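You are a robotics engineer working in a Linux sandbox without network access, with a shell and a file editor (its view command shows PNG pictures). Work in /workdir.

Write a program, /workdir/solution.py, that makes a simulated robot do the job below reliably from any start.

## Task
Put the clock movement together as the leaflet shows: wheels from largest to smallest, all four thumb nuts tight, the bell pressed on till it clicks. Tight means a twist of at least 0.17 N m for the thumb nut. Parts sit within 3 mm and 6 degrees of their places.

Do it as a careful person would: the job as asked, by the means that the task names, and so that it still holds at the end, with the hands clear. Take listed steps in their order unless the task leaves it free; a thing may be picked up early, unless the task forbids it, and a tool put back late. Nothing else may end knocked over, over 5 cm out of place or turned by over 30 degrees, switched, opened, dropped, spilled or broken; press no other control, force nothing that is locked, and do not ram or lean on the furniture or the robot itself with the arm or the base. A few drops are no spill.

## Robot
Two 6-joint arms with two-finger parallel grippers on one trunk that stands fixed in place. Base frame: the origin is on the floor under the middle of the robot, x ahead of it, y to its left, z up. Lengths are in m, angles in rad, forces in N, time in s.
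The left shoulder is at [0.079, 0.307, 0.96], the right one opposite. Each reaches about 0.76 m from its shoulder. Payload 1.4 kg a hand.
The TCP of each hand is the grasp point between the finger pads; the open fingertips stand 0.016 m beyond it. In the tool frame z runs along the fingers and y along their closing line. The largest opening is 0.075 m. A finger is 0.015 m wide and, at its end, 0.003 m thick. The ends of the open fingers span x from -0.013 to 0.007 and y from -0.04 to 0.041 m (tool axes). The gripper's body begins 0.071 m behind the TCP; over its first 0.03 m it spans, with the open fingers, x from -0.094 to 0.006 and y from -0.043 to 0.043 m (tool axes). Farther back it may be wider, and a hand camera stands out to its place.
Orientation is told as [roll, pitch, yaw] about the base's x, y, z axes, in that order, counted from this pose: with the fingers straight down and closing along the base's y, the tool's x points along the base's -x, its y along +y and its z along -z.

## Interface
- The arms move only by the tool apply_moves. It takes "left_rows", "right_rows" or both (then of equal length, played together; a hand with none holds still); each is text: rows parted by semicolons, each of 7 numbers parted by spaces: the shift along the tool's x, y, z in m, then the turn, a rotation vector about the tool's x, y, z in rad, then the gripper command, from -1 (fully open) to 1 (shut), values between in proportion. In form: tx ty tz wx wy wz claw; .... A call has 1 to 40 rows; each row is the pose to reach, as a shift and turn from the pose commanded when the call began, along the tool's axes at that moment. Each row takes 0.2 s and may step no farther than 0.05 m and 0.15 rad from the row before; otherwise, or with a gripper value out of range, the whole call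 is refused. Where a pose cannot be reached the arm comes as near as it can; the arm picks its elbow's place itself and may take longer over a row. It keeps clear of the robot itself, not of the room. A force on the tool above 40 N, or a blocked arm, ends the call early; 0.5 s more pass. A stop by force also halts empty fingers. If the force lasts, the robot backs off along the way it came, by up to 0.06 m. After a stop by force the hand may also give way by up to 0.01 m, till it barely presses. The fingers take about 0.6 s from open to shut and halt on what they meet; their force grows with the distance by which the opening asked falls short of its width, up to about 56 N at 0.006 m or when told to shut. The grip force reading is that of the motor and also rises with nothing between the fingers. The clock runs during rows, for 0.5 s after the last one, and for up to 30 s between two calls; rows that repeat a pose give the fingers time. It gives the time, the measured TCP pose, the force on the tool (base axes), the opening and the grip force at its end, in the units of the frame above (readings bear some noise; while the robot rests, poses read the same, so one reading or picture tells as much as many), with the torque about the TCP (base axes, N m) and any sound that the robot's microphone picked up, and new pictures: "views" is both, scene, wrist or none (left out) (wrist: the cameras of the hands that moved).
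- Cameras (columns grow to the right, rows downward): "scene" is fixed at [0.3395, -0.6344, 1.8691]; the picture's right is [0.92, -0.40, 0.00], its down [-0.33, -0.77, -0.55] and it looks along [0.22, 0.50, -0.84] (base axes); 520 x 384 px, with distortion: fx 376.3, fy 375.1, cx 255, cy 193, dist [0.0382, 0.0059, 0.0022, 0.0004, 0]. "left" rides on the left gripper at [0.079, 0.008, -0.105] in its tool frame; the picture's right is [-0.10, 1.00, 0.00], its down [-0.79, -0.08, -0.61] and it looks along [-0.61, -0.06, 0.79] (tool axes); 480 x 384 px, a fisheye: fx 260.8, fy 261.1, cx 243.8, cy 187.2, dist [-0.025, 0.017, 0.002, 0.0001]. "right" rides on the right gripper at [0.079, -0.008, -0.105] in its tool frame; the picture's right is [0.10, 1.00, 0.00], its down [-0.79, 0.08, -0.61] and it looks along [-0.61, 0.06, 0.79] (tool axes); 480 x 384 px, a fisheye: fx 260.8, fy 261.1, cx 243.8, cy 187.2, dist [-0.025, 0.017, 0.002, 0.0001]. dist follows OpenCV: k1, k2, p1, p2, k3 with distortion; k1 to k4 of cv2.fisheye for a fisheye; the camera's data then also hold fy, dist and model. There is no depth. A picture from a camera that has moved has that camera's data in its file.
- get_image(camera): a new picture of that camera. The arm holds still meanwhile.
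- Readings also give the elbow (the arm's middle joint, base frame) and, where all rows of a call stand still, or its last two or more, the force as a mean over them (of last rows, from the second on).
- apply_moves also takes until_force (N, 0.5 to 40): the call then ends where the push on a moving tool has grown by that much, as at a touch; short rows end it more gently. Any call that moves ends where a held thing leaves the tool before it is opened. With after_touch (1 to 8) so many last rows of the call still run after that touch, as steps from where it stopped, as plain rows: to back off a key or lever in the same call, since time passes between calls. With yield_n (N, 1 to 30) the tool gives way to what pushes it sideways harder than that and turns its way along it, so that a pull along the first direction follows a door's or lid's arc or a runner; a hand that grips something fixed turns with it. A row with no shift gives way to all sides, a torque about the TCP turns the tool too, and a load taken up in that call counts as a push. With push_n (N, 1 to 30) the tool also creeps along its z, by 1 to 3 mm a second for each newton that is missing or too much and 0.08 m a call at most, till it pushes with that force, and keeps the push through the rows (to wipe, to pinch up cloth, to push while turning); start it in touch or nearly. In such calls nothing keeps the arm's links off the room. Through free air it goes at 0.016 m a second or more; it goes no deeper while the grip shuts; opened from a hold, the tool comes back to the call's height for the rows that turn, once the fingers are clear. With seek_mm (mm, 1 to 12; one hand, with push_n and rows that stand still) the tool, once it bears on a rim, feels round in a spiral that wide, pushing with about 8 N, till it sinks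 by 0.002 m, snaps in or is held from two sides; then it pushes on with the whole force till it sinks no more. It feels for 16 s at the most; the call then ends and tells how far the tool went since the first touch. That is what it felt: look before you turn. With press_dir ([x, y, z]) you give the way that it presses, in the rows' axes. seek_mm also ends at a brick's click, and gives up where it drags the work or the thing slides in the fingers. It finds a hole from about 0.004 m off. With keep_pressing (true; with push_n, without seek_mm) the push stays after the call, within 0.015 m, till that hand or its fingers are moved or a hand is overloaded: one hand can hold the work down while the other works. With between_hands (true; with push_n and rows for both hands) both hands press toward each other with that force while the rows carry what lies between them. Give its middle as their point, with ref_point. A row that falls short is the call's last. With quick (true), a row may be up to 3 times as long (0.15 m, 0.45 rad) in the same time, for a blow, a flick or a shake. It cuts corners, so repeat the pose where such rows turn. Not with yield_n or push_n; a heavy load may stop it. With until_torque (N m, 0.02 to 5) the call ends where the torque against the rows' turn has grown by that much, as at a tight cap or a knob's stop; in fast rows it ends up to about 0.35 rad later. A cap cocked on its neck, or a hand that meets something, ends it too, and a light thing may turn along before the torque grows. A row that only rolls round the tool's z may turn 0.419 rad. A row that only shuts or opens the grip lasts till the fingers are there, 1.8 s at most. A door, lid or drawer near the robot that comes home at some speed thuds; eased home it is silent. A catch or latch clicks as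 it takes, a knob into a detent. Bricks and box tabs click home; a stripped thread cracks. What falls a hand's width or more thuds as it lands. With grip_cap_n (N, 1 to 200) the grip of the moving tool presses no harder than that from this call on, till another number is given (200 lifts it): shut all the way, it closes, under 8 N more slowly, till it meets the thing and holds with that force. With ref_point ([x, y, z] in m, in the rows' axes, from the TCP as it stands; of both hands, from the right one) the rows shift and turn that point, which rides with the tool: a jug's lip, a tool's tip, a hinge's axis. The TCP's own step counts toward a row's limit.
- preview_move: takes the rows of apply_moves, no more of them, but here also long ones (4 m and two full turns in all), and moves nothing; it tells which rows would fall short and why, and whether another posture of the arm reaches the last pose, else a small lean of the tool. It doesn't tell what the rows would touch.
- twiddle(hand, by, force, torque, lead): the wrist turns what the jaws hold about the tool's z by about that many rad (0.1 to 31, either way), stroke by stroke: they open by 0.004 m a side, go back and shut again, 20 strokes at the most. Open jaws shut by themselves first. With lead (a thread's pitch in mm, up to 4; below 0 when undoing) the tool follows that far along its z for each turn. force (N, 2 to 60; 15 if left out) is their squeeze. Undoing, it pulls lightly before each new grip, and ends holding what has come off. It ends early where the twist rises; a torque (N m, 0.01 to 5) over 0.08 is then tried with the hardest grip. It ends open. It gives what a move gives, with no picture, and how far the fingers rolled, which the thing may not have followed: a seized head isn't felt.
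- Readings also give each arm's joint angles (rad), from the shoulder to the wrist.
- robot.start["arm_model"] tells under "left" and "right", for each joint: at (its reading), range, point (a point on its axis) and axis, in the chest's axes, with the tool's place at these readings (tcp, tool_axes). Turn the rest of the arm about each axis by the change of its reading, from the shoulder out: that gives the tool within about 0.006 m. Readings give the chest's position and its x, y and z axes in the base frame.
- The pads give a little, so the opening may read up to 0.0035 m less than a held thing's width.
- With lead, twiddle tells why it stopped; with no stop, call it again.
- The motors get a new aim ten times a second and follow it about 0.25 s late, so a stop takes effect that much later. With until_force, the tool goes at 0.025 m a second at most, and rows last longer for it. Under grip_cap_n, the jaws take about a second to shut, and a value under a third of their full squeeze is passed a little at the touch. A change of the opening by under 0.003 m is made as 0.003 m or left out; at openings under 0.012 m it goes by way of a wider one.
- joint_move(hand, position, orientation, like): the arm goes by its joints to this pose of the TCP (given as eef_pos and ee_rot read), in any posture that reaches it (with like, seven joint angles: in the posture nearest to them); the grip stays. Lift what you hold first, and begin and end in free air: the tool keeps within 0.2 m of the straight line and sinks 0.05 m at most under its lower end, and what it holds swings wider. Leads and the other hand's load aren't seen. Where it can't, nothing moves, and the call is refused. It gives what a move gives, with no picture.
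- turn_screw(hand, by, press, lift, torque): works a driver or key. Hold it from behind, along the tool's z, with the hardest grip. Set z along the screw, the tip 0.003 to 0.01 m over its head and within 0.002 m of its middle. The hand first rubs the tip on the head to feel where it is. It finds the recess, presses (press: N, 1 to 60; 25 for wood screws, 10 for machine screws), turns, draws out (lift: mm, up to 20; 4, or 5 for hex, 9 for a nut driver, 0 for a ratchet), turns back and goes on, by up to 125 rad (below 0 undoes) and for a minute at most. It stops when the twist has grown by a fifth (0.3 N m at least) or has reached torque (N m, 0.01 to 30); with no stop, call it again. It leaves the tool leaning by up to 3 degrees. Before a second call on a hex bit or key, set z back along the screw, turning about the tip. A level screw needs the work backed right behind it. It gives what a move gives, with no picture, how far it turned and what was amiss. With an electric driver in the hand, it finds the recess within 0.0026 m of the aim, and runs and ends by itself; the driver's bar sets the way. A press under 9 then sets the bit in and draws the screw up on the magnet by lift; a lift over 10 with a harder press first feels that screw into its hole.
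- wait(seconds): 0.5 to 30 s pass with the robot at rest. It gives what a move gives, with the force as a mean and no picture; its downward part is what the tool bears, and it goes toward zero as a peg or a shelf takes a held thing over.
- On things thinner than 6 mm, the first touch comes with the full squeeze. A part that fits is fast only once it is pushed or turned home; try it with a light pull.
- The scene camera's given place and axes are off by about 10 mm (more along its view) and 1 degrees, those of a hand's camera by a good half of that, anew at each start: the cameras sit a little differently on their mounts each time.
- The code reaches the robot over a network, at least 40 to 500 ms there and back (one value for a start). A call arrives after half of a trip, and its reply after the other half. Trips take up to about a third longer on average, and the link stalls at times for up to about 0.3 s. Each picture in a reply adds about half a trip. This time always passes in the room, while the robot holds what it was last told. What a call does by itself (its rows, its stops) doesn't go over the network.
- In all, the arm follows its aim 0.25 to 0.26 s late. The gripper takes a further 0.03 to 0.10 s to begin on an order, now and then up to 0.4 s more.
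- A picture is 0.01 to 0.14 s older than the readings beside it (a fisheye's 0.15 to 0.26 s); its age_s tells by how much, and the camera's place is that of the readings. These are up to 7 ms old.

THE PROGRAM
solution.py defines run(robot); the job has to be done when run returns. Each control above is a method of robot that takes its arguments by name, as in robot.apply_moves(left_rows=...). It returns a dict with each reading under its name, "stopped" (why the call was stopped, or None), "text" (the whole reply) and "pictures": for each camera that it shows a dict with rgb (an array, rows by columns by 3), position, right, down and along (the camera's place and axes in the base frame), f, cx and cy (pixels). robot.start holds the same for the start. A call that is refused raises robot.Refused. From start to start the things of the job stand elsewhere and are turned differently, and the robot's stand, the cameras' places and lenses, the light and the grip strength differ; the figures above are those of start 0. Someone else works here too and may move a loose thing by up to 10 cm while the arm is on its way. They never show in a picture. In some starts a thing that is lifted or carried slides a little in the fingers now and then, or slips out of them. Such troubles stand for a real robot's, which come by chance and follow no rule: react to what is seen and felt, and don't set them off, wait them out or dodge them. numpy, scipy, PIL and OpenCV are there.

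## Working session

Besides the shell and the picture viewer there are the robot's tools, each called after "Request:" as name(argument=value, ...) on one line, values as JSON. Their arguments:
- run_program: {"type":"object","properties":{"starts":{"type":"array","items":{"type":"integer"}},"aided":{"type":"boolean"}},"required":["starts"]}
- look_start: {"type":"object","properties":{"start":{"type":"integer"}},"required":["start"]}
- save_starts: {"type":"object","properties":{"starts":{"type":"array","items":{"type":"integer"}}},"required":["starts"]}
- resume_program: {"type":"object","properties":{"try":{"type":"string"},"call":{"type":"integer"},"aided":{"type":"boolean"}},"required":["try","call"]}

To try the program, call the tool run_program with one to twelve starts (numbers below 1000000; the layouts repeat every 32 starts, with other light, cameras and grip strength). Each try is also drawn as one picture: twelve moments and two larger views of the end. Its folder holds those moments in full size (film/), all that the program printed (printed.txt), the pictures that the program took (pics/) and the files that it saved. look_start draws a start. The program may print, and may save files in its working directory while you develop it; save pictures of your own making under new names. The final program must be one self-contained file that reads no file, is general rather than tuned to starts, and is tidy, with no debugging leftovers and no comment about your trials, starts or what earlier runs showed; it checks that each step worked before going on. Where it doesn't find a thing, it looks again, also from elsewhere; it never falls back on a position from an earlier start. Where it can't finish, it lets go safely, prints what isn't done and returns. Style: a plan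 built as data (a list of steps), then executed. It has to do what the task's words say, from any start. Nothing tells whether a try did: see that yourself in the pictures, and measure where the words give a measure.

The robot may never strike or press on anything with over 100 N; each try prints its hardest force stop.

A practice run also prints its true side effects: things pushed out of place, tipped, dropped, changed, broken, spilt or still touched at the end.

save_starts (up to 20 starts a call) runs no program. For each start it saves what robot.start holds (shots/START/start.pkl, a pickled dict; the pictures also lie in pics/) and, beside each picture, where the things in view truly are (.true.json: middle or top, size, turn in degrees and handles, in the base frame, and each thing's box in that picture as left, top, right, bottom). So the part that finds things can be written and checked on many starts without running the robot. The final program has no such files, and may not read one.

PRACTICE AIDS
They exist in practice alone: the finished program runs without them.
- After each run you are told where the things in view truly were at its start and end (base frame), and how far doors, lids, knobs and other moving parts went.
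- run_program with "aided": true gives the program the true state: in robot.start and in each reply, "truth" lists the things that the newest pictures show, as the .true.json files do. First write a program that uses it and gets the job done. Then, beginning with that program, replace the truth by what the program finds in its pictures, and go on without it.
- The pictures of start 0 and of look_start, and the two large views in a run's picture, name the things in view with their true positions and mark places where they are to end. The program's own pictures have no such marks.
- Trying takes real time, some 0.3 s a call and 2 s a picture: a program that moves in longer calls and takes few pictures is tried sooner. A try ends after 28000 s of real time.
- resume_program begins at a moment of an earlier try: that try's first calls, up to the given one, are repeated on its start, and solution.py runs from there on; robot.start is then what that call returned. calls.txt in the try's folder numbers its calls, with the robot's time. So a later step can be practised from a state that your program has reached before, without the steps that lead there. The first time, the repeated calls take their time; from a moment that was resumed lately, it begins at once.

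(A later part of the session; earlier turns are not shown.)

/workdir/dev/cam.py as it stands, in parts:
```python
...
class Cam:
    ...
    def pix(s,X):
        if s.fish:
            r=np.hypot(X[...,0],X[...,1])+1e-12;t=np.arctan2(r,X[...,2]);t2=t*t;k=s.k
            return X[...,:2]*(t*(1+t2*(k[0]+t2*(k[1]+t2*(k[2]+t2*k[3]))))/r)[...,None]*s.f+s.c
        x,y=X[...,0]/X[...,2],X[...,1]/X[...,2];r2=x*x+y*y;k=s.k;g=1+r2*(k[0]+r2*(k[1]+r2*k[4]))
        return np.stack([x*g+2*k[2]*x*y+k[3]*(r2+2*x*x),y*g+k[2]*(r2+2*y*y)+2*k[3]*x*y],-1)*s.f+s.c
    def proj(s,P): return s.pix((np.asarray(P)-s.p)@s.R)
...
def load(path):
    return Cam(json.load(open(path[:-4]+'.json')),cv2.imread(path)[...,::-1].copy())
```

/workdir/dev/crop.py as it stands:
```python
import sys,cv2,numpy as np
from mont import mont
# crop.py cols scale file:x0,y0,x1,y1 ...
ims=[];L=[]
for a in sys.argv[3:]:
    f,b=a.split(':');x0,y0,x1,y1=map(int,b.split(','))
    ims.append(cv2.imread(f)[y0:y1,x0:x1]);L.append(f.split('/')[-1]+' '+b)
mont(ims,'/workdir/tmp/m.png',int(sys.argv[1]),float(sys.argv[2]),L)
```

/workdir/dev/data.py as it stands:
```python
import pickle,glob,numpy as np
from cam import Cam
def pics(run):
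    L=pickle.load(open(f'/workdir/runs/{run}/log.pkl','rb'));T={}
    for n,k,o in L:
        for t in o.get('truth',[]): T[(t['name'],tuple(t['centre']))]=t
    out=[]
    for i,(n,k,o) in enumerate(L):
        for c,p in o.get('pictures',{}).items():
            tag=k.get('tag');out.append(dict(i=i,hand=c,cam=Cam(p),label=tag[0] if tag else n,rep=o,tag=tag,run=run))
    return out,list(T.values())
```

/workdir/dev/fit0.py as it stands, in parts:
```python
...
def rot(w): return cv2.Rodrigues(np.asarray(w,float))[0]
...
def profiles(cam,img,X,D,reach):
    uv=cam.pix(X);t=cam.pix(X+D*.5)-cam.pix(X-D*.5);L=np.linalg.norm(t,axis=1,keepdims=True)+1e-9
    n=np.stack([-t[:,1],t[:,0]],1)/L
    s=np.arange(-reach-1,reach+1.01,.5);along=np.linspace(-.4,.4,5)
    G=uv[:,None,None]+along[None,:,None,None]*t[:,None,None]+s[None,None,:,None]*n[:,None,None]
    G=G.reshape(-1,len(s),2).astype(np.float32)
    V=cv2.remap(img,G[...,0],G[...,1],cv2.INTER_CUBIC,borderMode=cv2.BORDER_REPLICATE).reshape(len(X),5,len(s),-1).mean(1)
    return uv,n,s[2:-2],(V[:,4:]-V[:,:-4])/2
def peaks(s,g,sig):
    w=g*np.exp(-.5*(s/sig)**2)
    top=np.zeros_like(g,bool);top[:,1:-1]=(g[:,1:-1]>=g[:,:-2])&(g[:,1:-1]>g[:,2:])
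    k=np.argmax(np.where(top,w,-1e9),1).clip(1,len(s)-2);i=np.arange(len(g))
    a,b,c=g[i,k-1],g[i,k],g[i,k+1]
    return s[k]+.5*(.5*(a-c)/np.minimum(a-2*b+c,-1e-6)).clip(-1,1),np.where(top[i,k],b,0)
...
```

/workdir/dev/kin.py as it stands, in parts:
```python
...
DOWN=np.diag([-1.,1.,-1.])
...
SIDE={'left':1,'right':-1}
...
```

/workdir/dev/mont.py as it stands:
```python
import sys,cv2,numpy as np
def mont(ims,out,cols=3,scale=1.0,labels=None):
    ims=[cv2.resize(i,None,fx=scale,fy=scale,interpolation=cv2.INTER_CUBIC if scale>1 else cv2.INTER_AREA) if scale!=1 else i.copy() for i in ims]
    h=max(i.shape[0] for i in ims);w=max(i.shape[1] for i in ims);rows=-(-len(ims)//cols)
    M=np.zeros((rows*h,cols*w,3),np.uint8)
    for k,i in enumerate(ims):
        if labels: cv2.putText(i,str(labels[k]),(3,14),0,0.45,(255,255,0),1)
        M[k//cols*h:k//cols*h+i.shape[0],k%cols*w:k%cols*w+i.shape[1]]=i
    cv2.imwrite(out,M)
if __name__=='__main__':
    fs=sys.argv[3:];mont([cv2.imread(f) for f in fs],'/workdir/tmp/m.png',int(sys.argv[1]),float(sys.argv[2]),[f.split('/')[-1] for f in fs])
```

View /workdir/tmp/m1.png

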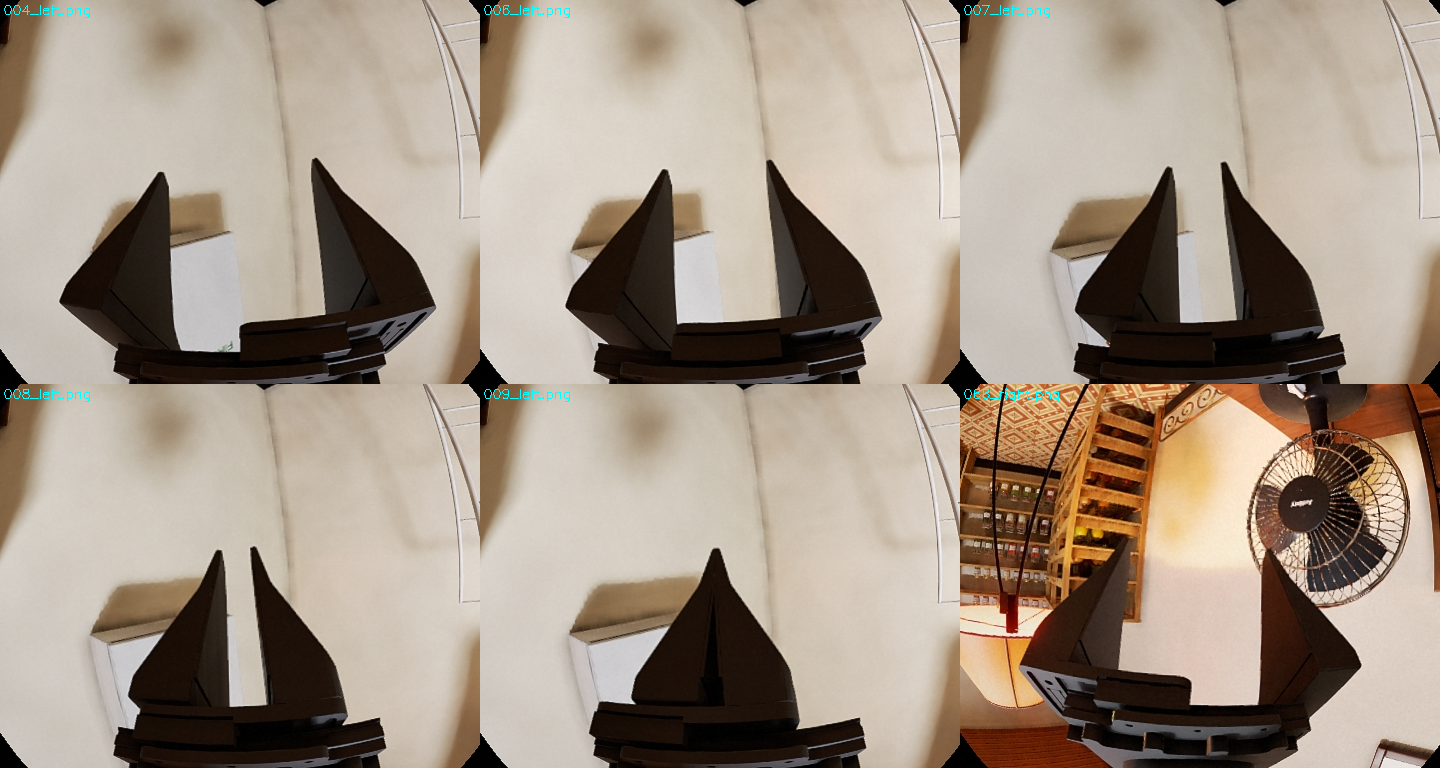

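View /workdir/tmp/m.png

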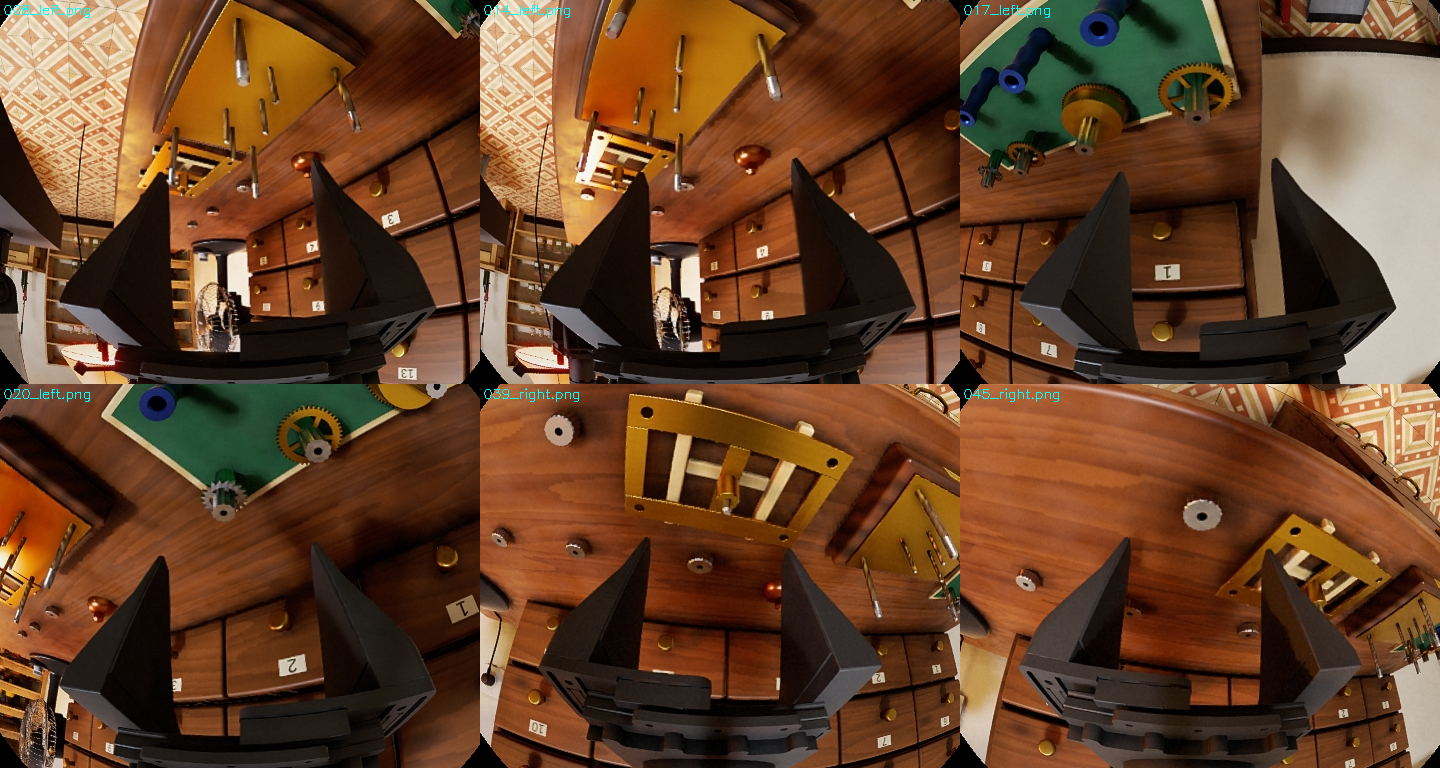

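```bash
cd /workdir/dev; python3 - <<'E'
import cv2,numpy as np
from mont import mont
ims=[]
for f,b in [('008_start1/pics/004_left',(130,150,200,240)),('008_start1/pics/004_left',(290,145,360,235)),('008_start1/pics/009_left',(200,145,270,235)),('007_start1/pics/020_left',(130,150,200,240)),('007_start1/pics/020_left',(290,145,360,235)),('007_start1/pics/045_right',(125,140,195,230))]:
    a=cv2.imread('../runs/'+f+'.png')[b[1]:b[3],b[0]:b[2]]
    a=(255*(a/255.)**.5).astype(np.uint8);ims.append(a)
mont(ims,'../tmp/m.png',3,5)
E
cat ../runs/008_start1/pics/004_left.json; python3 - <<'E'
import pickle
s=pickle.load(open('/workdir/shots/1/start.pkl','rb'));print(s.keys());print(s['text'][:1500] if 'text' in s else '')
import json;print(json.dumps(json.load(open('/workdir/shots/1/pics/000_scene.true.json')))[:1500])
E
```

```text
{"position": [0.2663, 0.4971, 1.1422], "right": [-0.7768, 0.6238, 0.087], "down": [0.0524, -0.0735, 0.996], "along": [0.6277, 0.7782, 0.0244], "f": 260.8, "cx": 243.8, "cy": 187.2, "fy": 261.1, "dist": [-0.025, 0.017, 0.002, 0.0001], "model": "fisheye", "age_s": 0.247}dict_keys(['stopped', 'text', 'time', 'left_eef_pos', 'left_ee_rot', 'left_contact_force', 'left_ft_torque', 'left_opening', 'left_grasp_force', 'left_joint angles', 'left_elbow', 'right_eef_pos', 'right_ee_rot', 'right_contact_force', 'right_ft_torque', 'right_opening', 'right_grasp_force', 'right_joint angles', 'right_elbow', 'chest position', 'chest axes', 'pictures', 'arm_model'])
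time: 0.0
left_eef_pos: [0.2503, 0.4808, 1.009]
left_ee_rot: [0.017, 0.0, 0.002]
left_contact_force: [-0.7, -0.8, -0.1]
left_ft_torque: [0.03, 0.02, -0.01]
left_opening: 0.075
left_grasp_force: 0.0
left_joint angles: [-0.651, 0.086, 0.0, 1.62, 1.424, 1.585, -0.648]
left_elbow: [0.0939, 0.326, 1.2229]
right_eef_pos: [0.2731, -0.4437, 0.9847]
right_ee_rot: [-0.009, 0.009, -0.001]
right_contact_force: [0.2, 0.3, -0.5]
right_ft_torque: [-0.03, 0.0, -0.01]
right_opening: 0.075
right_grasp_force: 0.0
right_joint angles: [-0.503, 0.087, 0.0, 1.717, 1.34, 1.583, -0.501]
right_elbow: [0.098, -0.3209, 1.2229]
chest position: [-0.0, -0.0002, 0.9599]
chest axes: [[1.0, 0.0, 0.0], [0.0, 1.0, 0.0], [0.0, 0.0, 1.0]]
{"time_s": 0.0, "things": [{"name": "clock back plate", "centre": [0.375, 0.027, 0.803], "size": [0.164, 0.12, 0.087], "yaw": -91.0, "tilt": 0, "foot_top_z": [0.76, 0.847], "box": [217, 208, 264, 261]}, {"name": "spring barrel", "centre": [0.456, 0.327, 0.788], "size": [0.052, 0.049, 0.04], "yaw": -84.0, "tilt": 0, "foot_top_z": [0.768, 0.808], "box": [221, 171, 233, 182]}, {"name": "large wheel", "centre": [0.448, 0.404, 0.788], "size": [0.045, 0.043, 0.04], "yaw": -84.0, "tilt": 0, "foot_top_z": [0.768, 0.808], "box": [213, 160, 223, 169]}, {"name": "middle wheel", "centre": [0.464, 0.255, 0.788], "size": [0.037, 0.035, 0.04], "yaw": -84.0, "tilt": 0, "foot_top_z": [0.768, 0.808], "box": [231, 181, 240, 189]}, {"name": "small wheel", "centre": [0.471, 0.192, 0.788], "size": [0.029, 0.028, 0.04], "yaw": -84.0, "tilt": 0, "foot_top_z": [0.768, 0.808], "box": [240, 190, 247, 199]}, {"name": "blued pillar", "centre": [0.382, 0.376, 0.789], "size": [0.016, 0.016, 0.042], "yaw": -84.0, "tilt": 0, "foot_top_z": [0.768, 0.81], "box": [204, 169, 209, 178]}, {"name": "blued pillar",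 "centre": [0.388, 0.321, 0.789], "size": [0.016, 0.016, 0.042], "yaw": -84.0, "tilt": 0, "foot_top_z": [0.768, 0.81], "box": [210, 176, 215, 186]}, {"name": "blued pillar", "centre": [0.395, 0.265, 0.789], "size": [0.016, 0.016, 0.042], "yaw": -84.0, "tilt": 0, "foot_top_z": [0.768, 0.81], "box": [216, 184, 221, 194]}, {"name": "blued pillar", "centre": [0.401, 0.209, 0.789], "size": [0.016, 0.016, 0.042]
```

View /workdir/tmp/m.png

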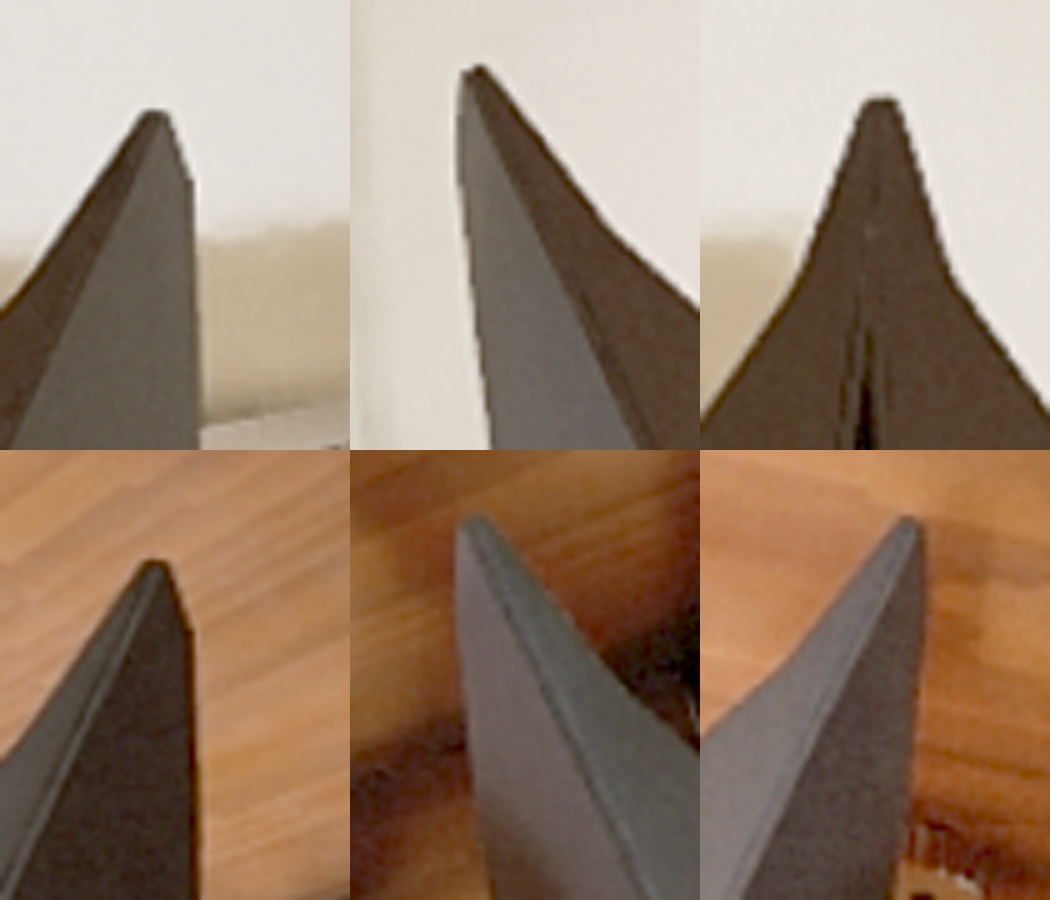

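```bash
cd /workdir/dev; cat > t6.py <<'E'
import numpy as np,cv2,pickle
from data import pics
from fit0 import *
from scipy.optimize import least_squares
np.set_printoptions(precision=2,suppress=True,linewidth=150)
def toolcam(p):
    h=p['hand'];rep=p['rep'];t=np.array(rep[h+'_eef_pos']);R=Ro.from_euler('xyz',rep[h+'_ee_rot']).as_matrix()@DOWN
    return R.T@p['cam'].R,R.T@(p['cam'].p-t)
D=[]
for run in ['008_start1','008_start13','008_start31']:
    P,_=pics(run)
    for h in SIDE:
        L=[p for p in P if p['hand']==h];M=[toolcam(p) for p in L]
        print(run,h,np.mean([m[1] for m in M],0)*1000,np.degrees(Ro.from_matrix([m[0] for m in M]).mean().as_rotvec()),L[0]['cam'].f,L[0]['cam'].c,[p['rep'][h+'_opening'] for p in L if p['label']=='fing'])
P,_=pics('008_start1');L=[p for p in P if p['hand']=='left' and p['label']=='fing'];R,t=toolcam(L[0]);c=L[0]['cam']
def tri(obs):
    f=lambda x:np.concatenate([c.pix((np.array([x[0],s*(o/2+x[1]),x[2]])+[0,x[3]*0,0]-t)@R)-uv for s,o,uv in obs])
    r=least_squares(f,[0,0,0,0.]);return r.x*1000,r.fun
o=.075
print('A',tri([(-1,o,(161,172)),(1,o,(315,158)),(-1,0,(233.5,165)),(1,0,(238,165))]))
print('K',tri([(1,o,(343,192)),(-1,0,(221,200)),(1,0,(249,200))]))
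print('E',tri([(-1,o,(60,301)),(1,o,(435,306)),(-1,0,(152,313)),(1,0,(311,290))][:3]))
E
python3 t6.py
```

```text
008_start1 left [  79.03    8.74 -105.18] [-28.33 -31.42  91.81] [260.8 261.1] [243.8 187.2] [0.075, 0.049, 0.0239, 0.014, 0.0, 0.0747]
008_start1 right [  79.1    -8.06 -106.07] [-30.5  -27.69  81.18] [260.8 261.1] [243.8 187.2] [0.075, 0.049, 0.0239, 0.014, 0.0, 0.075]
008_start13 left [  78.54    8.81 -105.14] [-28.45 -31.37  91.83] [260.8 261.1] [243.8 187.2] [0.075, 0.049, 0.024, 0.0141, 0.0, 0.075]
008_start13 right [  79.11   -8.   -106.43] [-30.58 -27.75  81.14] [260.8 261.1] [243.8 187.2] [0.075, 0.049, 0.024, 0.0141, 0.0, 0.0747]
008_start31 left [  79.95    8.01 -105.54] [-28.54 -31.3   91.84] [260.8 261.1] [243.8 187.2] [0.075, 0.049, 0.024, 0.0139, 0.0, 0.075]
008_start31 right [  78.59   -8.13 -105.95] [-30.7  -27.79  81.11] [260.8 261.1] [243.8 187.2] [0.075, 0.049, 0.024, 0.0139, 0.0, 0.075]
A (array([13.81,  0.17, -3.39,  0.  ]), array([ 2.39, -0.43,  6.27,  0.29,  6.89, -0.67,  3.12, -0.73]))
K (array([ 12.91,   4.85, -27.45,   0.  ]), array([ 3.13, -0.82,  7.01,  0.81,  3.92, -1.07]))
E (array([  7.54,  26.51, -75.29,   0.  ]), array([  4.25,   7.09,   3.37, -15.59,   1.88,   8.2 ]))
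```

```bash
cd /workdir/dev; cat > t7.py <<'E'
import numpy as np,cv2,pickle
from fit0 import *
from mont import mont
np.set_printoptions(precision=1,suppress=True,linewidth=150)
ims=[]
for i in range(32):
    s=pickle.load(open(f'../shots/{i}/start.pkl','rb'))
    print(i,[(s['pictures'][h]['f'],s['pictures'][h]['cx'],s['pictures'][h]['cy']) for h in SIDE],end='\n' if i%2 else ' ')
    if i<12:
      for h in SIDE: ims.append((255*(s['pictures'][h]['rgb'][120:240,120:360,::-1]/255.)**.6).astype(np.uint8))
mont(ims,'../tmp/m.png',6,1)
E
python3 t7.py
```

```text
0 [(260.8, 243.8, 187.2), (260.8, 243.8, 187.2)] 1 [(260.8, 243.8, 187.2), (260.8, 243.8, 187.2)]
2 [(260.8, 243.8, 187.2), (260.8, 243.8, 187.2)] 3 [(260.8, 243.8, 187.2), (260.8, 243.8, 187.2)]
4 [(260.8, 243.8, 187.2), (260.8, 243.8, 187.2)] 5 [(260.8, 243.8, 187.2), (260.8, 243.8, 187.2)]
6 [(260.8, 243.8, 187.2), (260.8, 243.8, 187.2)] 7 [(260.8, 243.8, 187.2), (260.8, 243.8, 187.2)]
8 [(260.8, 243.8, 187.2), (260.8, 243.8, 187.2)] 9 [(260.8, 243.8, 187.2), (260.8, 243.8, 187.2)]
10 [(260.8, 243.8, 187.2), (260.8, 243.8, 187.2)] 11 [(260.8, 243.8, 187.2), (260.8, 243.8, 187.2)]
12 [(260.8, 243.8, 187.2), (260.8, 243.8, 187.2)] 13 [(260.8, 243.8, 187.2), (260.8, 243.8, 187.2)]
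14 [(260.8, 243.8, 187.2), (260.8, 243.8, 187.2)] 15 [(260.8, 243.8, 187.2), (260.8, 243.8, 187.2)]
16 [(260.8, 243.8, 187.2), (260.8, 243.8, 187.2)] 17 [(260.8, 243.8, 187.2), (260.8, 243.8, 187.2)]
18 [(260.8, 243.8, 187.2), (260.8, 243.8, 187.2)] 19 [(260.8, 243.8, 187.2), (260.8, 243.8, 187.2)]
20 [(260.8, 243.8, 187.2), (260.8, 243.8, 187.2)] 21 [(260.8, 243.8, 187.2), (260.8, 243.8, 187.2)]
22 [(260.8, 243.8, 187.2), (260.8, 243.8, 187.2)] 23 [(260.8, 243.8, 187.2), (260.8, 243.8, 187.2)]
24 [(260.8, 243.8, 187.2), (260.8, 243.8, 187.2)] 25 [(260.8, 243.8, 187.2), (260.8, 243.8, 187.2)]
26 [(260.8, 243.8, 187.2), (260.8, 243.8, 187.2)] 27 [(260.8, 243.8, 187.2), (260.8, 243.8, 187.2)]
28 [(260.8, 243.8, 187.2), (260.8, 243.8, 187.2)] 29 [(260.8, 243.8, 187.2), (260.8, 243.8, 187.2)]
30 [(260.8, 243.8, 187.2), (260.8, 243.8, 187.2)] 31 [(260.8, 243.8, 187.2), (260.8, 243.8, 187.2)]
```

View /workdir/tmp/m.png

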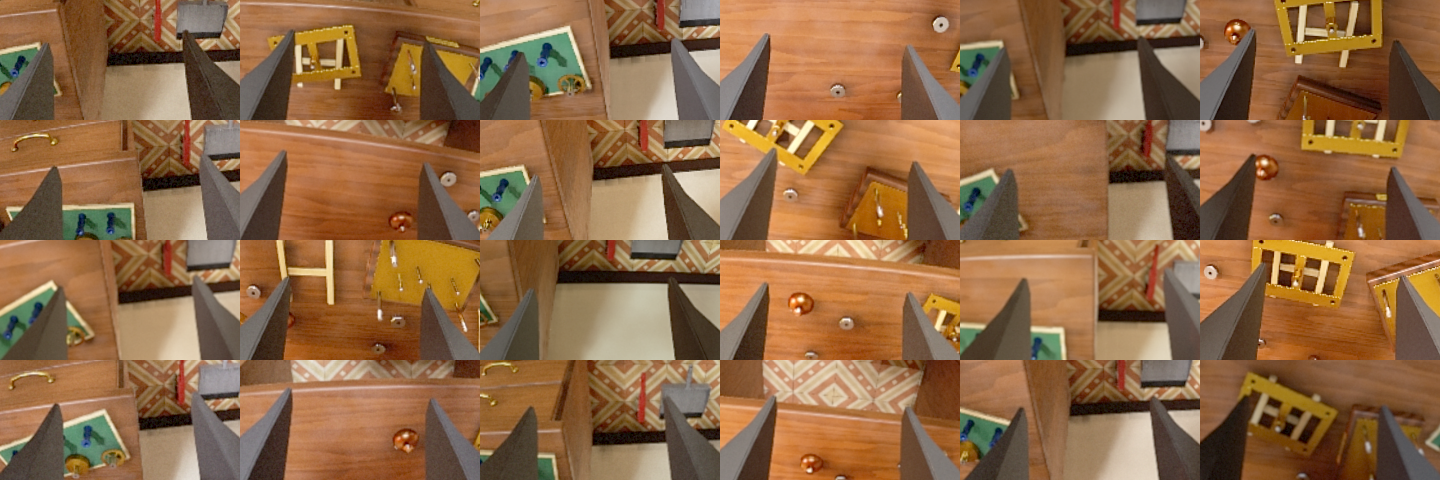

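```bash
cd /workdir/dev; cat > t8.py <<'E'
import numpy as np,cv2,pickle
from data import pics
from fit0 import *
from mont import mont
from scipy.optimize import least_squares
np.set_printoptions(precision=2,suppress=True,linewidth=150)
def toolcam(cam,rep,h):
    t=np.array(rep[h+'_eef_pos']);R=Ro.from_euler('xyz',rep[h+'_ee_rot']).as_matrix()@DOWN
    return R.T@cam.R,R.T@(cam.p-t)
# geometry in mm
G0=np.array([5.,10, -7,12.5, -50,-50, 1.2, 4,4.8,-14, -2,26.5,-62, -2,-62])
def edges(G,o):
    G=G/1000;A=np.array([G[0],0,G[1]]);B=np.array([G[2],0,G[3]]);C=np.array([G[4],0,G[5]]);A2=A+[0,G[6],0];K=G[7:10];E=G[10:13];F=np.array([G[13],0,G[14]])
    P=[];D=[];ID=[]
    for s in (-1,1):
        for k,(a,b,n) in enumerate([(C,B,12),(B,A,3),(A,A2,1),(A2,K,6),(K,E,10),(F,A,10)]):
            f=(np.arange(n)+.5)/n
            if n>1:f=.08+.84*f
            p=a+(b-a)*f[:,None]+[0,o/2,0];d=np.tile((b-a)/n*.8,(n,1))
            P.append(p*[1,s,1]);D.append(d*[1,s,1]*s);ID+=[k]*n
    return np.vstack(P),np.vstack(D),np.array(ID)
def tocam(P,R,t,m): return (P-t-m[:3]/1000)@rot(np.radians(m[3:]))@R
if __name__=='__main__':
  cams=[]
  for run in ['008_start1','008_start13','008_start31']:
    P,_=pics(run)
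    for h in SIDE:
        L=[p for p in P if p['hand']==h and p['label']=='fing']
        if h=='left': cams.append(dict(L=L,T=toolcam(L[0]['cam'],L[0]['rep'],h),h=h))
  G=G0.copy();M=np.zeros((len(cams),6))
  def prep(p): return cv2.GaussianBlur(p['cam'].rgb.astype(np.float32).mean(2),(0,0),.6)
  for ci,c in enumerate(cams):
    p=c['L'][0];img=prep(p);m=(img<70).astype(np.float32);P,D,ID=edges(G,.075);ok=ID<5;best=(-1,)
    gx,gy=[cv2.GaussianBlur(cv2.Sobel(m,cv2.CV_32F,*d),(0,0),1.5) for d in((1,0),(0,1))]
    for dz in range(-20,21,2):
      X=tocam(P,*c['T'],np.zeros(6))-[0,0,dz/1000];uv=p['cam'].pix(X)[ok];t=p['cam'].pix(X+D@c['T'][0])[ok]-uv;n=np.c_[-t[:,1],t[:,0]]/np.linalg.norm(t,axis=1)[:,None]
      for du in range(-16,17,2):
        for dv in range(-16,17,2):
            u=(uv+[du,dv]).round().astype(int).clip(0,383);s=(gx[u[:,1],u[:,0]]*n[:,0]+gy[u[:,1],u[:,0]]*n[:,1]).sum()
            if s>best[0]:best=(s,du,dv,dz)
    print(best);M[ci,:3]=c['T'][0]@[-best[1]*.45,-best[2]*.45,best[3]]
  for reach in (10,7,5,4,3,2,2):
    obs=[]
    for ci,c in enumerate(cams):
      for p in c['L']:
        o=p['rep'][c['h']+'_opening'];P,D,ID=edges(G,o);X=tocam(P,*c['T'],M[ci]);uv,n,s,g=profiles(p['cam'],prep(p),X,D@c['T'][0],reach)
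        d,st=peaks(s,-g[...,0],reach*.7);w=np.clip(st/25,0,1)
        if o<.02: w[ID<2]=0
        if o>.015 or o<.005: w[ID==5]=0
        w[ID==5]=0
        obs.append((ci,p,o,uv+n*d[:,None],n,w))
    def f(x):
        g=x[:15];m=x[15:].reshape(-1,6);r=[]
        for ci,p,o,uv,n,w in obs: r.append(((p['cam'].pix(tocam(edges(g,o)[0],*cams[ci]['T'],m[ci]))-uv)*n).sum(1)*w/.4)
        return np.concatenate(r+[(g-G0)/np.array([10,10,10,10,10,.1,2,10,10,10,10,10,10,1,1]),(m/[6,6,6,.3,.3,.3]).ravel()])
    r=least_squares(f,np.r_[G,M.ravel()],loss='soft_l1');G=r.x[:15];M=r.x[15:].reshape(-1,6);print(reach,r.cost,G)
  print(M);ims=[]
  for ci,p,o,uv,n,w in obs[:6]:
    im=cv2.resize(p['cam'].rgb[...,::-1],None,fx=2,fy=2);P=edges(G,o)[0]
    for q in p['cam'].pix(tocam(P,*cams[ci]['T'],M[ci])): cv2.circle(im,tuple(((q+.5)*2*8-4).astype(int)),8,(0,0,255),-1,cv2.LINE_AA,3)
    ims.append(im[290:680,100:900])
  mont([ims[0],ims[2],ims[3],ims[4]],'../tmp/m.png',2);pickle.dump((G,M),open('../tmp/t8.pkl','wb'))
E
sed -i 's/d,st=peaks(s,-g\[...,0\],reach\*.7);w=np.clip(st\/25/d,st=peaks(s,np.abs(g[...,0]),reach*.7);w=np.clip(st\/25/; s/\*n\[:,1\]).sum()$/*n[:,1]).sum();s=abs(s)/' t8.py; python3 t8.py
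```

```text
(np.float64(77.89067194443076), -6, -4, 10)
(np.float64(72.6936980401544), 4, -6, -10)
(np.float64(64.49432159240168), -2, -16, 0)
10 987.6494969942003 [  6.29  13.69  -6.85  16.88 -51.35 -50.     2.     5.57   7.23 -12.46  12.91  11.05 -28.19  -2.   -62.  ]
7 742.728659973936 [  6.96  20.39  -6.24  21.3  -53.11 -50.     2.61   7.93   6.88  -7.52  -2.96   8.25   1.39  -2.   -62.  ]
5 593.6928845941846 [  5.32  20.14  -8.22  20.54 -54.23 -50.     2.63   7.04   6.75  -9.66  29.21   5.15 -32.12  -2.   -62.  ]
4 674.5133354277524 [  5.17  18.74  -8.43  18.75 -53.24 -50.     2.68   6.83   6.78 -10.63  38.69   4.45 -42.38  -2.   -62.  ]
3 511.2632422434501 [  5.51  19.81  -8.14  19.73 -53.86 -50.     2.67   6.85   6.79  -8.53  29.26   5.13 -31.69  -2.   -62.  ]
2 378.41490430432145 [  5.53  20.2   -8.07  20.02 -54.26 -50.     2.69   6.83   6.83  -8.03  29.77   4.95 -31.2   -2.   -62.  ]
2 371.62460429843827 [  5.51  20.55  -8.07  20.25 -54.39 -50.     2.72   6.71   6.89  -7.49  34.48   4.41 -35.37  -2.   -62.  ]
[[-4.33  1.5  17.61 -0.77 -0.18 -0.03]
 [ 5.46 -0.6  -1.93  0.03  0.57  0.75]
 [-3.95  0.63  3.55 -0.   -0.05  0.25]]
```

View /workdir/tmp/m.png

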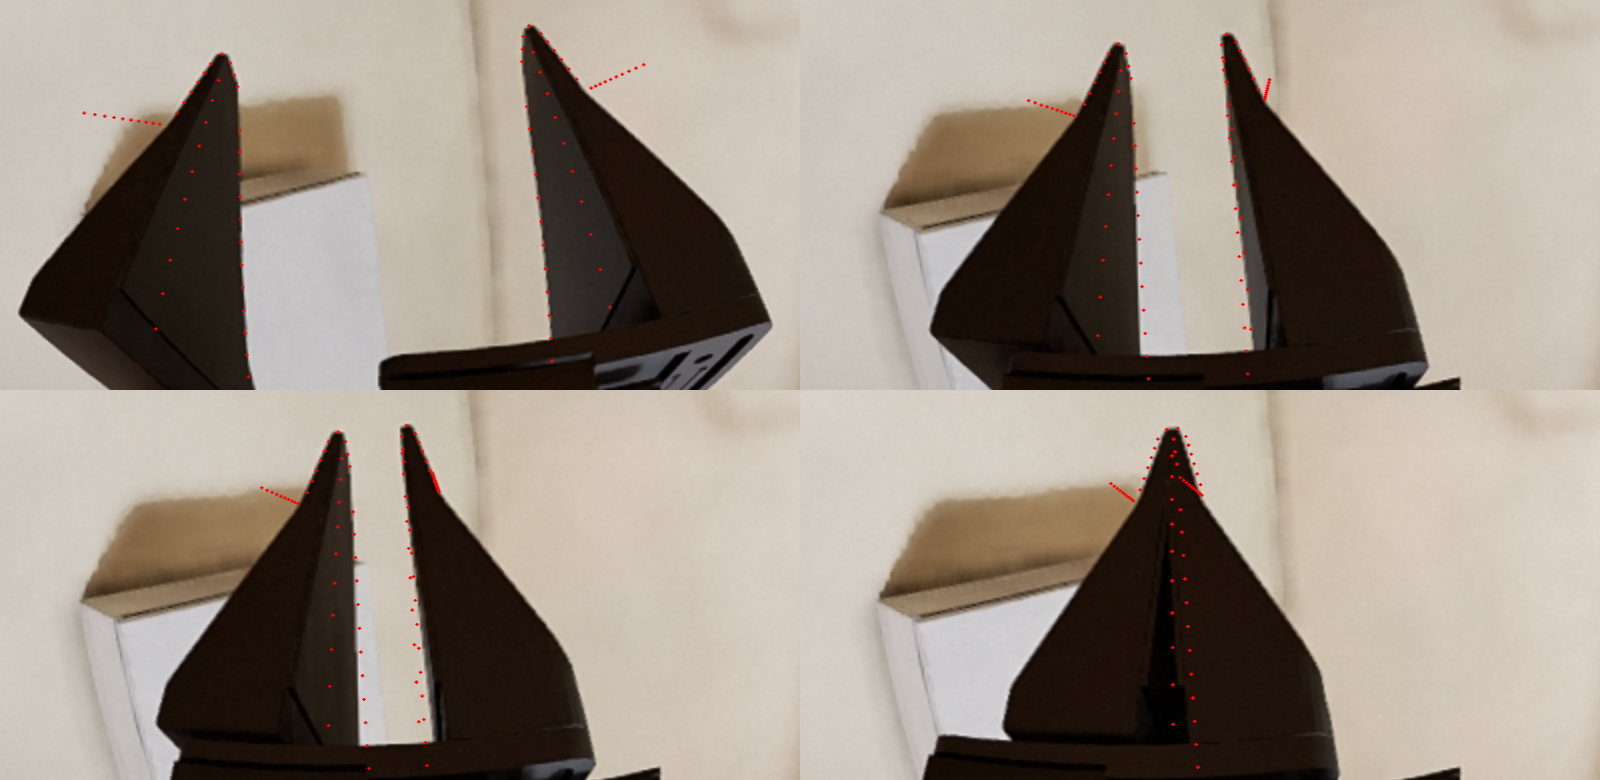

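```bash
cd /workdir/dev; cat > t8.py <<'E'
import numpy as np,cv2,pickle
from data import pics
from fit0 import *
from mont import mont
from scipy.optimize import least_squares
np.set_printoptions(precision=2,suppress=True,linewidth=150)
def toolcam(cam,rep,h):
    t=np.array(rep[h+'_eef_pos']);R=Ro.from_euler('xyz',rep[h+'_ee_rot']).as_matrix()@DOWN
    return R.T@cam.R,R.T@(cam.p-t)
# C B A A2 K E
G0=np.array([[-50,2,-50],[-8,0,16],[5.5,0,16],[5.5,2,16],[6.8,6.5,-9],[2,27,-50.]])
def edges(G,o):
    G=G.reshape(-1,3)/1000;P=[];D=[];ID=[]
    for s in (-1,1):
        for k,n in enumerate([12,3,1,6,10]):
            a,b=G[k],G[k+1];f=(np.arange(n)+.5)/n
            if n>1:f=.08+.84*f
            if k==0: f=.2+.75*f
            if k==4: f=.05+.75*f
            p=a+(b-a)*f[:,None]+[0,o/2,0];d=np.tile((b-a)/n*.8,(n,1))
            P.append(p*[1,s,1]);D.append(d*[1,s,1]*s);ID+=[k]*n
    return np.vstack(P),np.vstack(D),np.array(ID)
def tocam(P,R,t,m): return (P-t-m[:3]/1000)@rot(np.radians(m[3:]))@R
if __name__=='__main__':
  cams=[]
  for run in ['008_start1','008_start13','008_start31']:
    P,_=pics(run)
    for h in SIDE:
        L=[p for p in P if p['hand']==h and p['label']=='fing' and p['rep'][h+'_opening']>.005]
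        cams.append(dict(L=L,T=toolcam(L[0]['cam'],L[0]['rep'],h),h=h))
  G=G0.ravel().copy();M=np.zeros((len(cams),6))
  def prep(p): return cv2.GaussianBlur(p['cam'].rgb.astype(np.float32).mean(2),(0,0),.6)
  for ci,c in enumerate(cams):
    p=c['L'][0];img=prep(p);m=(img<70).astype(np.float32);P,D,ID=edges(G,.075);ok=ID<4;best=(-1,)
    gx,gy=[cv2.GaussianBlur(cv2.Sobel(m,cv2.CV_32F,*d),(0,0),1.5) for d in((1,0),(0,1))]
    for dz in range(-24,25,2):
      X=tocam(P,*c['T'],np.zeros(6))-[0,0,dz/1000];uv=p['cam'].pix(X)[ok];t=p['cam'].pix(X+D@c['T'][0])[ok]-uv;n=np.c_[-t[:,1],t[:,0]]/np.linalg.norm(t,axis=1)[:,None]
      for du in range(-20,21,2):
        for dv in range(-20,21,2):
            u=(uv+[du,dv]).round().astype(int).clip(0,383);s=abs((gx[u[:,1],u[:,0]]*n[:,0]+gy[u[:,1],u[:,0]]*n[:,1]).sum())
            if s>best[0]:best=(s,du,dv,dz)
    print(best);M[ci,:3]=c['T'][0]@[-best[1]*.45,-best[2]*.45,best[3]]
  for reach in (14,10,7,5,4,3,2,2):
    obs=[]
    for ci,c in enumerate(cams):
      for p in c['L']:
        o=p['rep'][c['h']+'_opening'];P,D,ID=edges(G,o);X=tocam(P,*c['T'],M[ci]);uv,n,s,g=profiles(p['cam'],prep(p),X,D@c['T'][0],reach)
        d,st=peaks(s,np.abs(g[...,0]),reach*.7);w=np.clip(st/25,0,1)
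        if o<.02: w[ID<2]=0
        obs.append((ci,p,o,uv+n*d[:,None],n,w))
    def f(x):
        g=x[:18];m=x[18:].reshape(-1,6);r=[]
        for ci,p,o,uv,n,w in obs: r.append(((p['cam'].pix(tocam(edges(g,o)[0],*cams[ci]['T'],m[ci]))-uv)*n).sum(1)*w/.4)
        G=g.reshape(-1,3)
        return np.concatenate(r+[(g-G0.ravel())/np.array([10,3,.1, 5,1,5, 5,1,.1, 5,1,5, 5,5,5, 5,5,.1]),(G[3]-G[2])[[0,2]]/.1,(m/[6,6,10,.3,.3,.3]).ravel()])
    r=least_squares(f,np.r_[G,M.ravel()],loss='soft_l1');G=r.x[:18];M=r.x[18:].reshape(-1,6);print(reach,r.cost)
  print(G.reshape(-1,3));print(M);ims=[]
  for ci,p,o,uv,n,w in obs:
    im=cv2.resize(p['cam'].rgb[...,::-1],None,fx=2,fy=2);P=edges(G,o)[0]
    for q in p['cam'].pix(tocam(P,*cams[ci]['T'],M[ci])): cv2.circle(im,tuple(((q+.5)*2*8-4).astype(int)),8,(0,0,255),-1,cv2.LINE_AA,3)
    ims.append(im[290:620,180:820])
  mont([ims[0],ims[2],ims[5],ims[16]],'../tmp/m.png',2);pickle.dump((G,M),open('../tmp/t8.pkl','wb'))
E
python3 t8.py
```

```text
(np.float64(60.903993234545574), -6, 6, 10)
(np.float64(55.54144222063217), -8, 2, 0)
(np.float64(70.30653434669085), 4, 2, -10)
(np.float64(63.15656520468149), 2, 2, 6)
(np.float64(67.93567902376762), 0, -8, 0)
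(np.float64(52.95469848775239), 0, 4, -10)
14 879.6752058075629
10 388.471838430162
7 245.13147272100133
5 172.9152169655315
4 154.82685940913805
3 129.0325355701048
2 122.66149728263157
2 123.76901269978961
[[-62.51   3.   -50.  ]
 [ -9.1   -0.23  12.4 ]
 [  5.25   0.16  16.  ]
 [  5.46   2.86  15.96]
 [  6.2    7.49 -12.12]
 [  6.29  23.38 -50.  ]]
[[-4.    2.64 12.13 -0.2  -0.13  0.  ]
 [ 0.67  2.24  1.58 -0.87 -0.12 -0.31]
 [ 6.22 -1.02 -7.8  -0.01  0.52  0.51]
 [-3.33 -0.61  5.8   0.18 -0.05  0.02]
 [-2.97  0.81 -1.57  0.23 -0.32  0.01]
 [ 8.26 -0.05 -8.51  0.21  0.44  0.08]]
```

View /workdir/tmp/m.png

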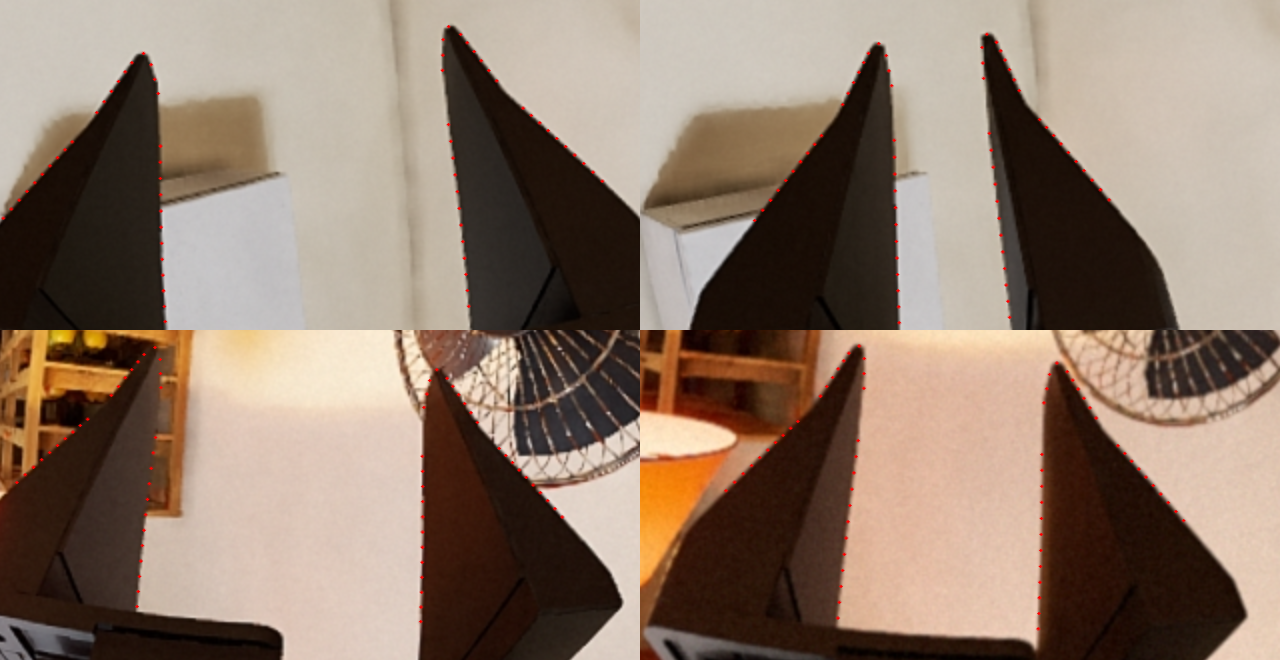

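```bash
cd /workdir/dev; cat > t9.py <<'E'
import sys,numpy as np,cv2
from data import pics
from mont import mont
names=sys.argv[3:];ims=[];L=[]
for run in ['004_start0','007_start1','007_start8','007_start11','007_start13']:
    P,T=pics(run)
    for p in P:
        if p['hand']=='scene':continue
        for t in T:
            if t['name'] not in names: continue
            c=np.array(t['centre']);d=np.linalg.norm(c-p['cam'].p);uv=p['cam'].proj(c)
            if d<float(sys.argv[1]) and 40<uv[0]<440 and 35<uv[1]<170:
                ims.append((d,run,p['i'],t['name'],uv,p))
ims.sort(key=lambda x:x[0]);out=[]
for n in names:
  for d,run,i,name,uv,p in [x for x in ims if x[3]==n][:int(sys.argv[2])]:
    a=cv2.getRectSubPix(p['cam'].rgb[...,::-1].copy(),(120,120),tuple(uv.round()));a=(255*(a/max(a.max(),150.))**.7).astype(np.uint8);out.append(a);L.append(f'{run} {i} {d:.3f}')
mont(out,'../tmp/m.png',4,3,L)
E
python3 t9.py 0.2 3 'spring barrel' 'large wheel' 'middle wheel' 'small wheel'
```

```text
(no output)
```

View /workdir/tmp/m.png

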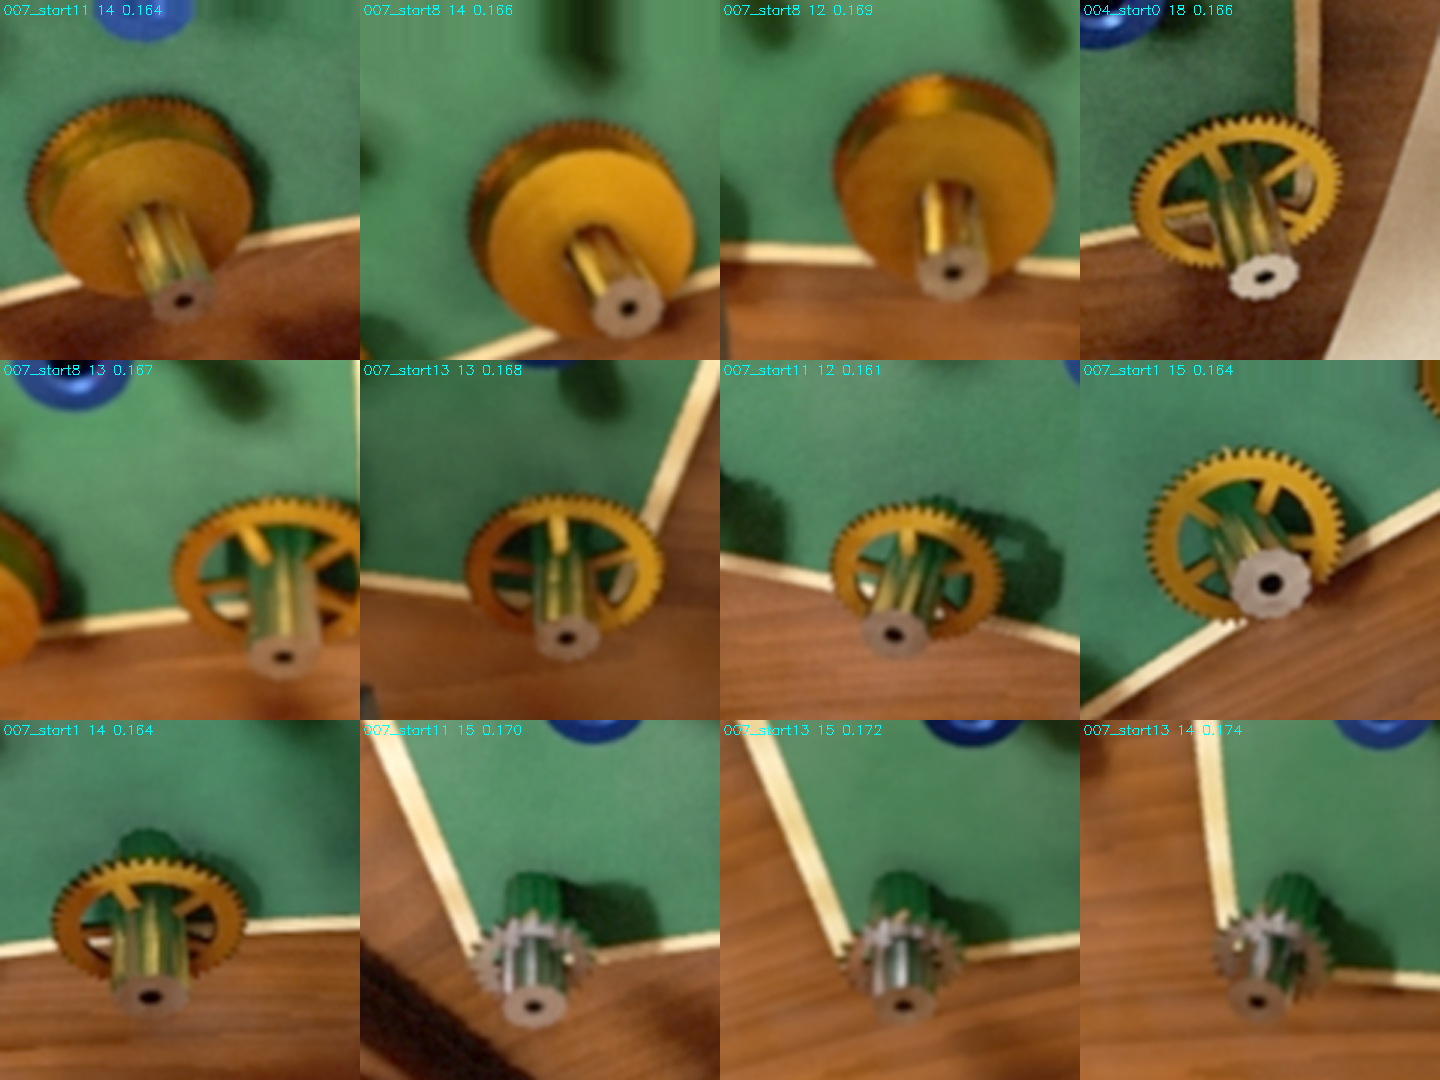

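```bash
cd /workdir/dev; python3 t9.py 0.22 4 'blued pillar' 'thumb nut' 'copper bell'; cp ../tmp/m.png ../tmp/m1.png; python3 crop.py 2 2.8 ../runs/007_start1/pics/039_right.png:130,0,390,170 ../runs/007_start1/pics/040_right.png:110,0,370,170
```

```text
(no output)
```

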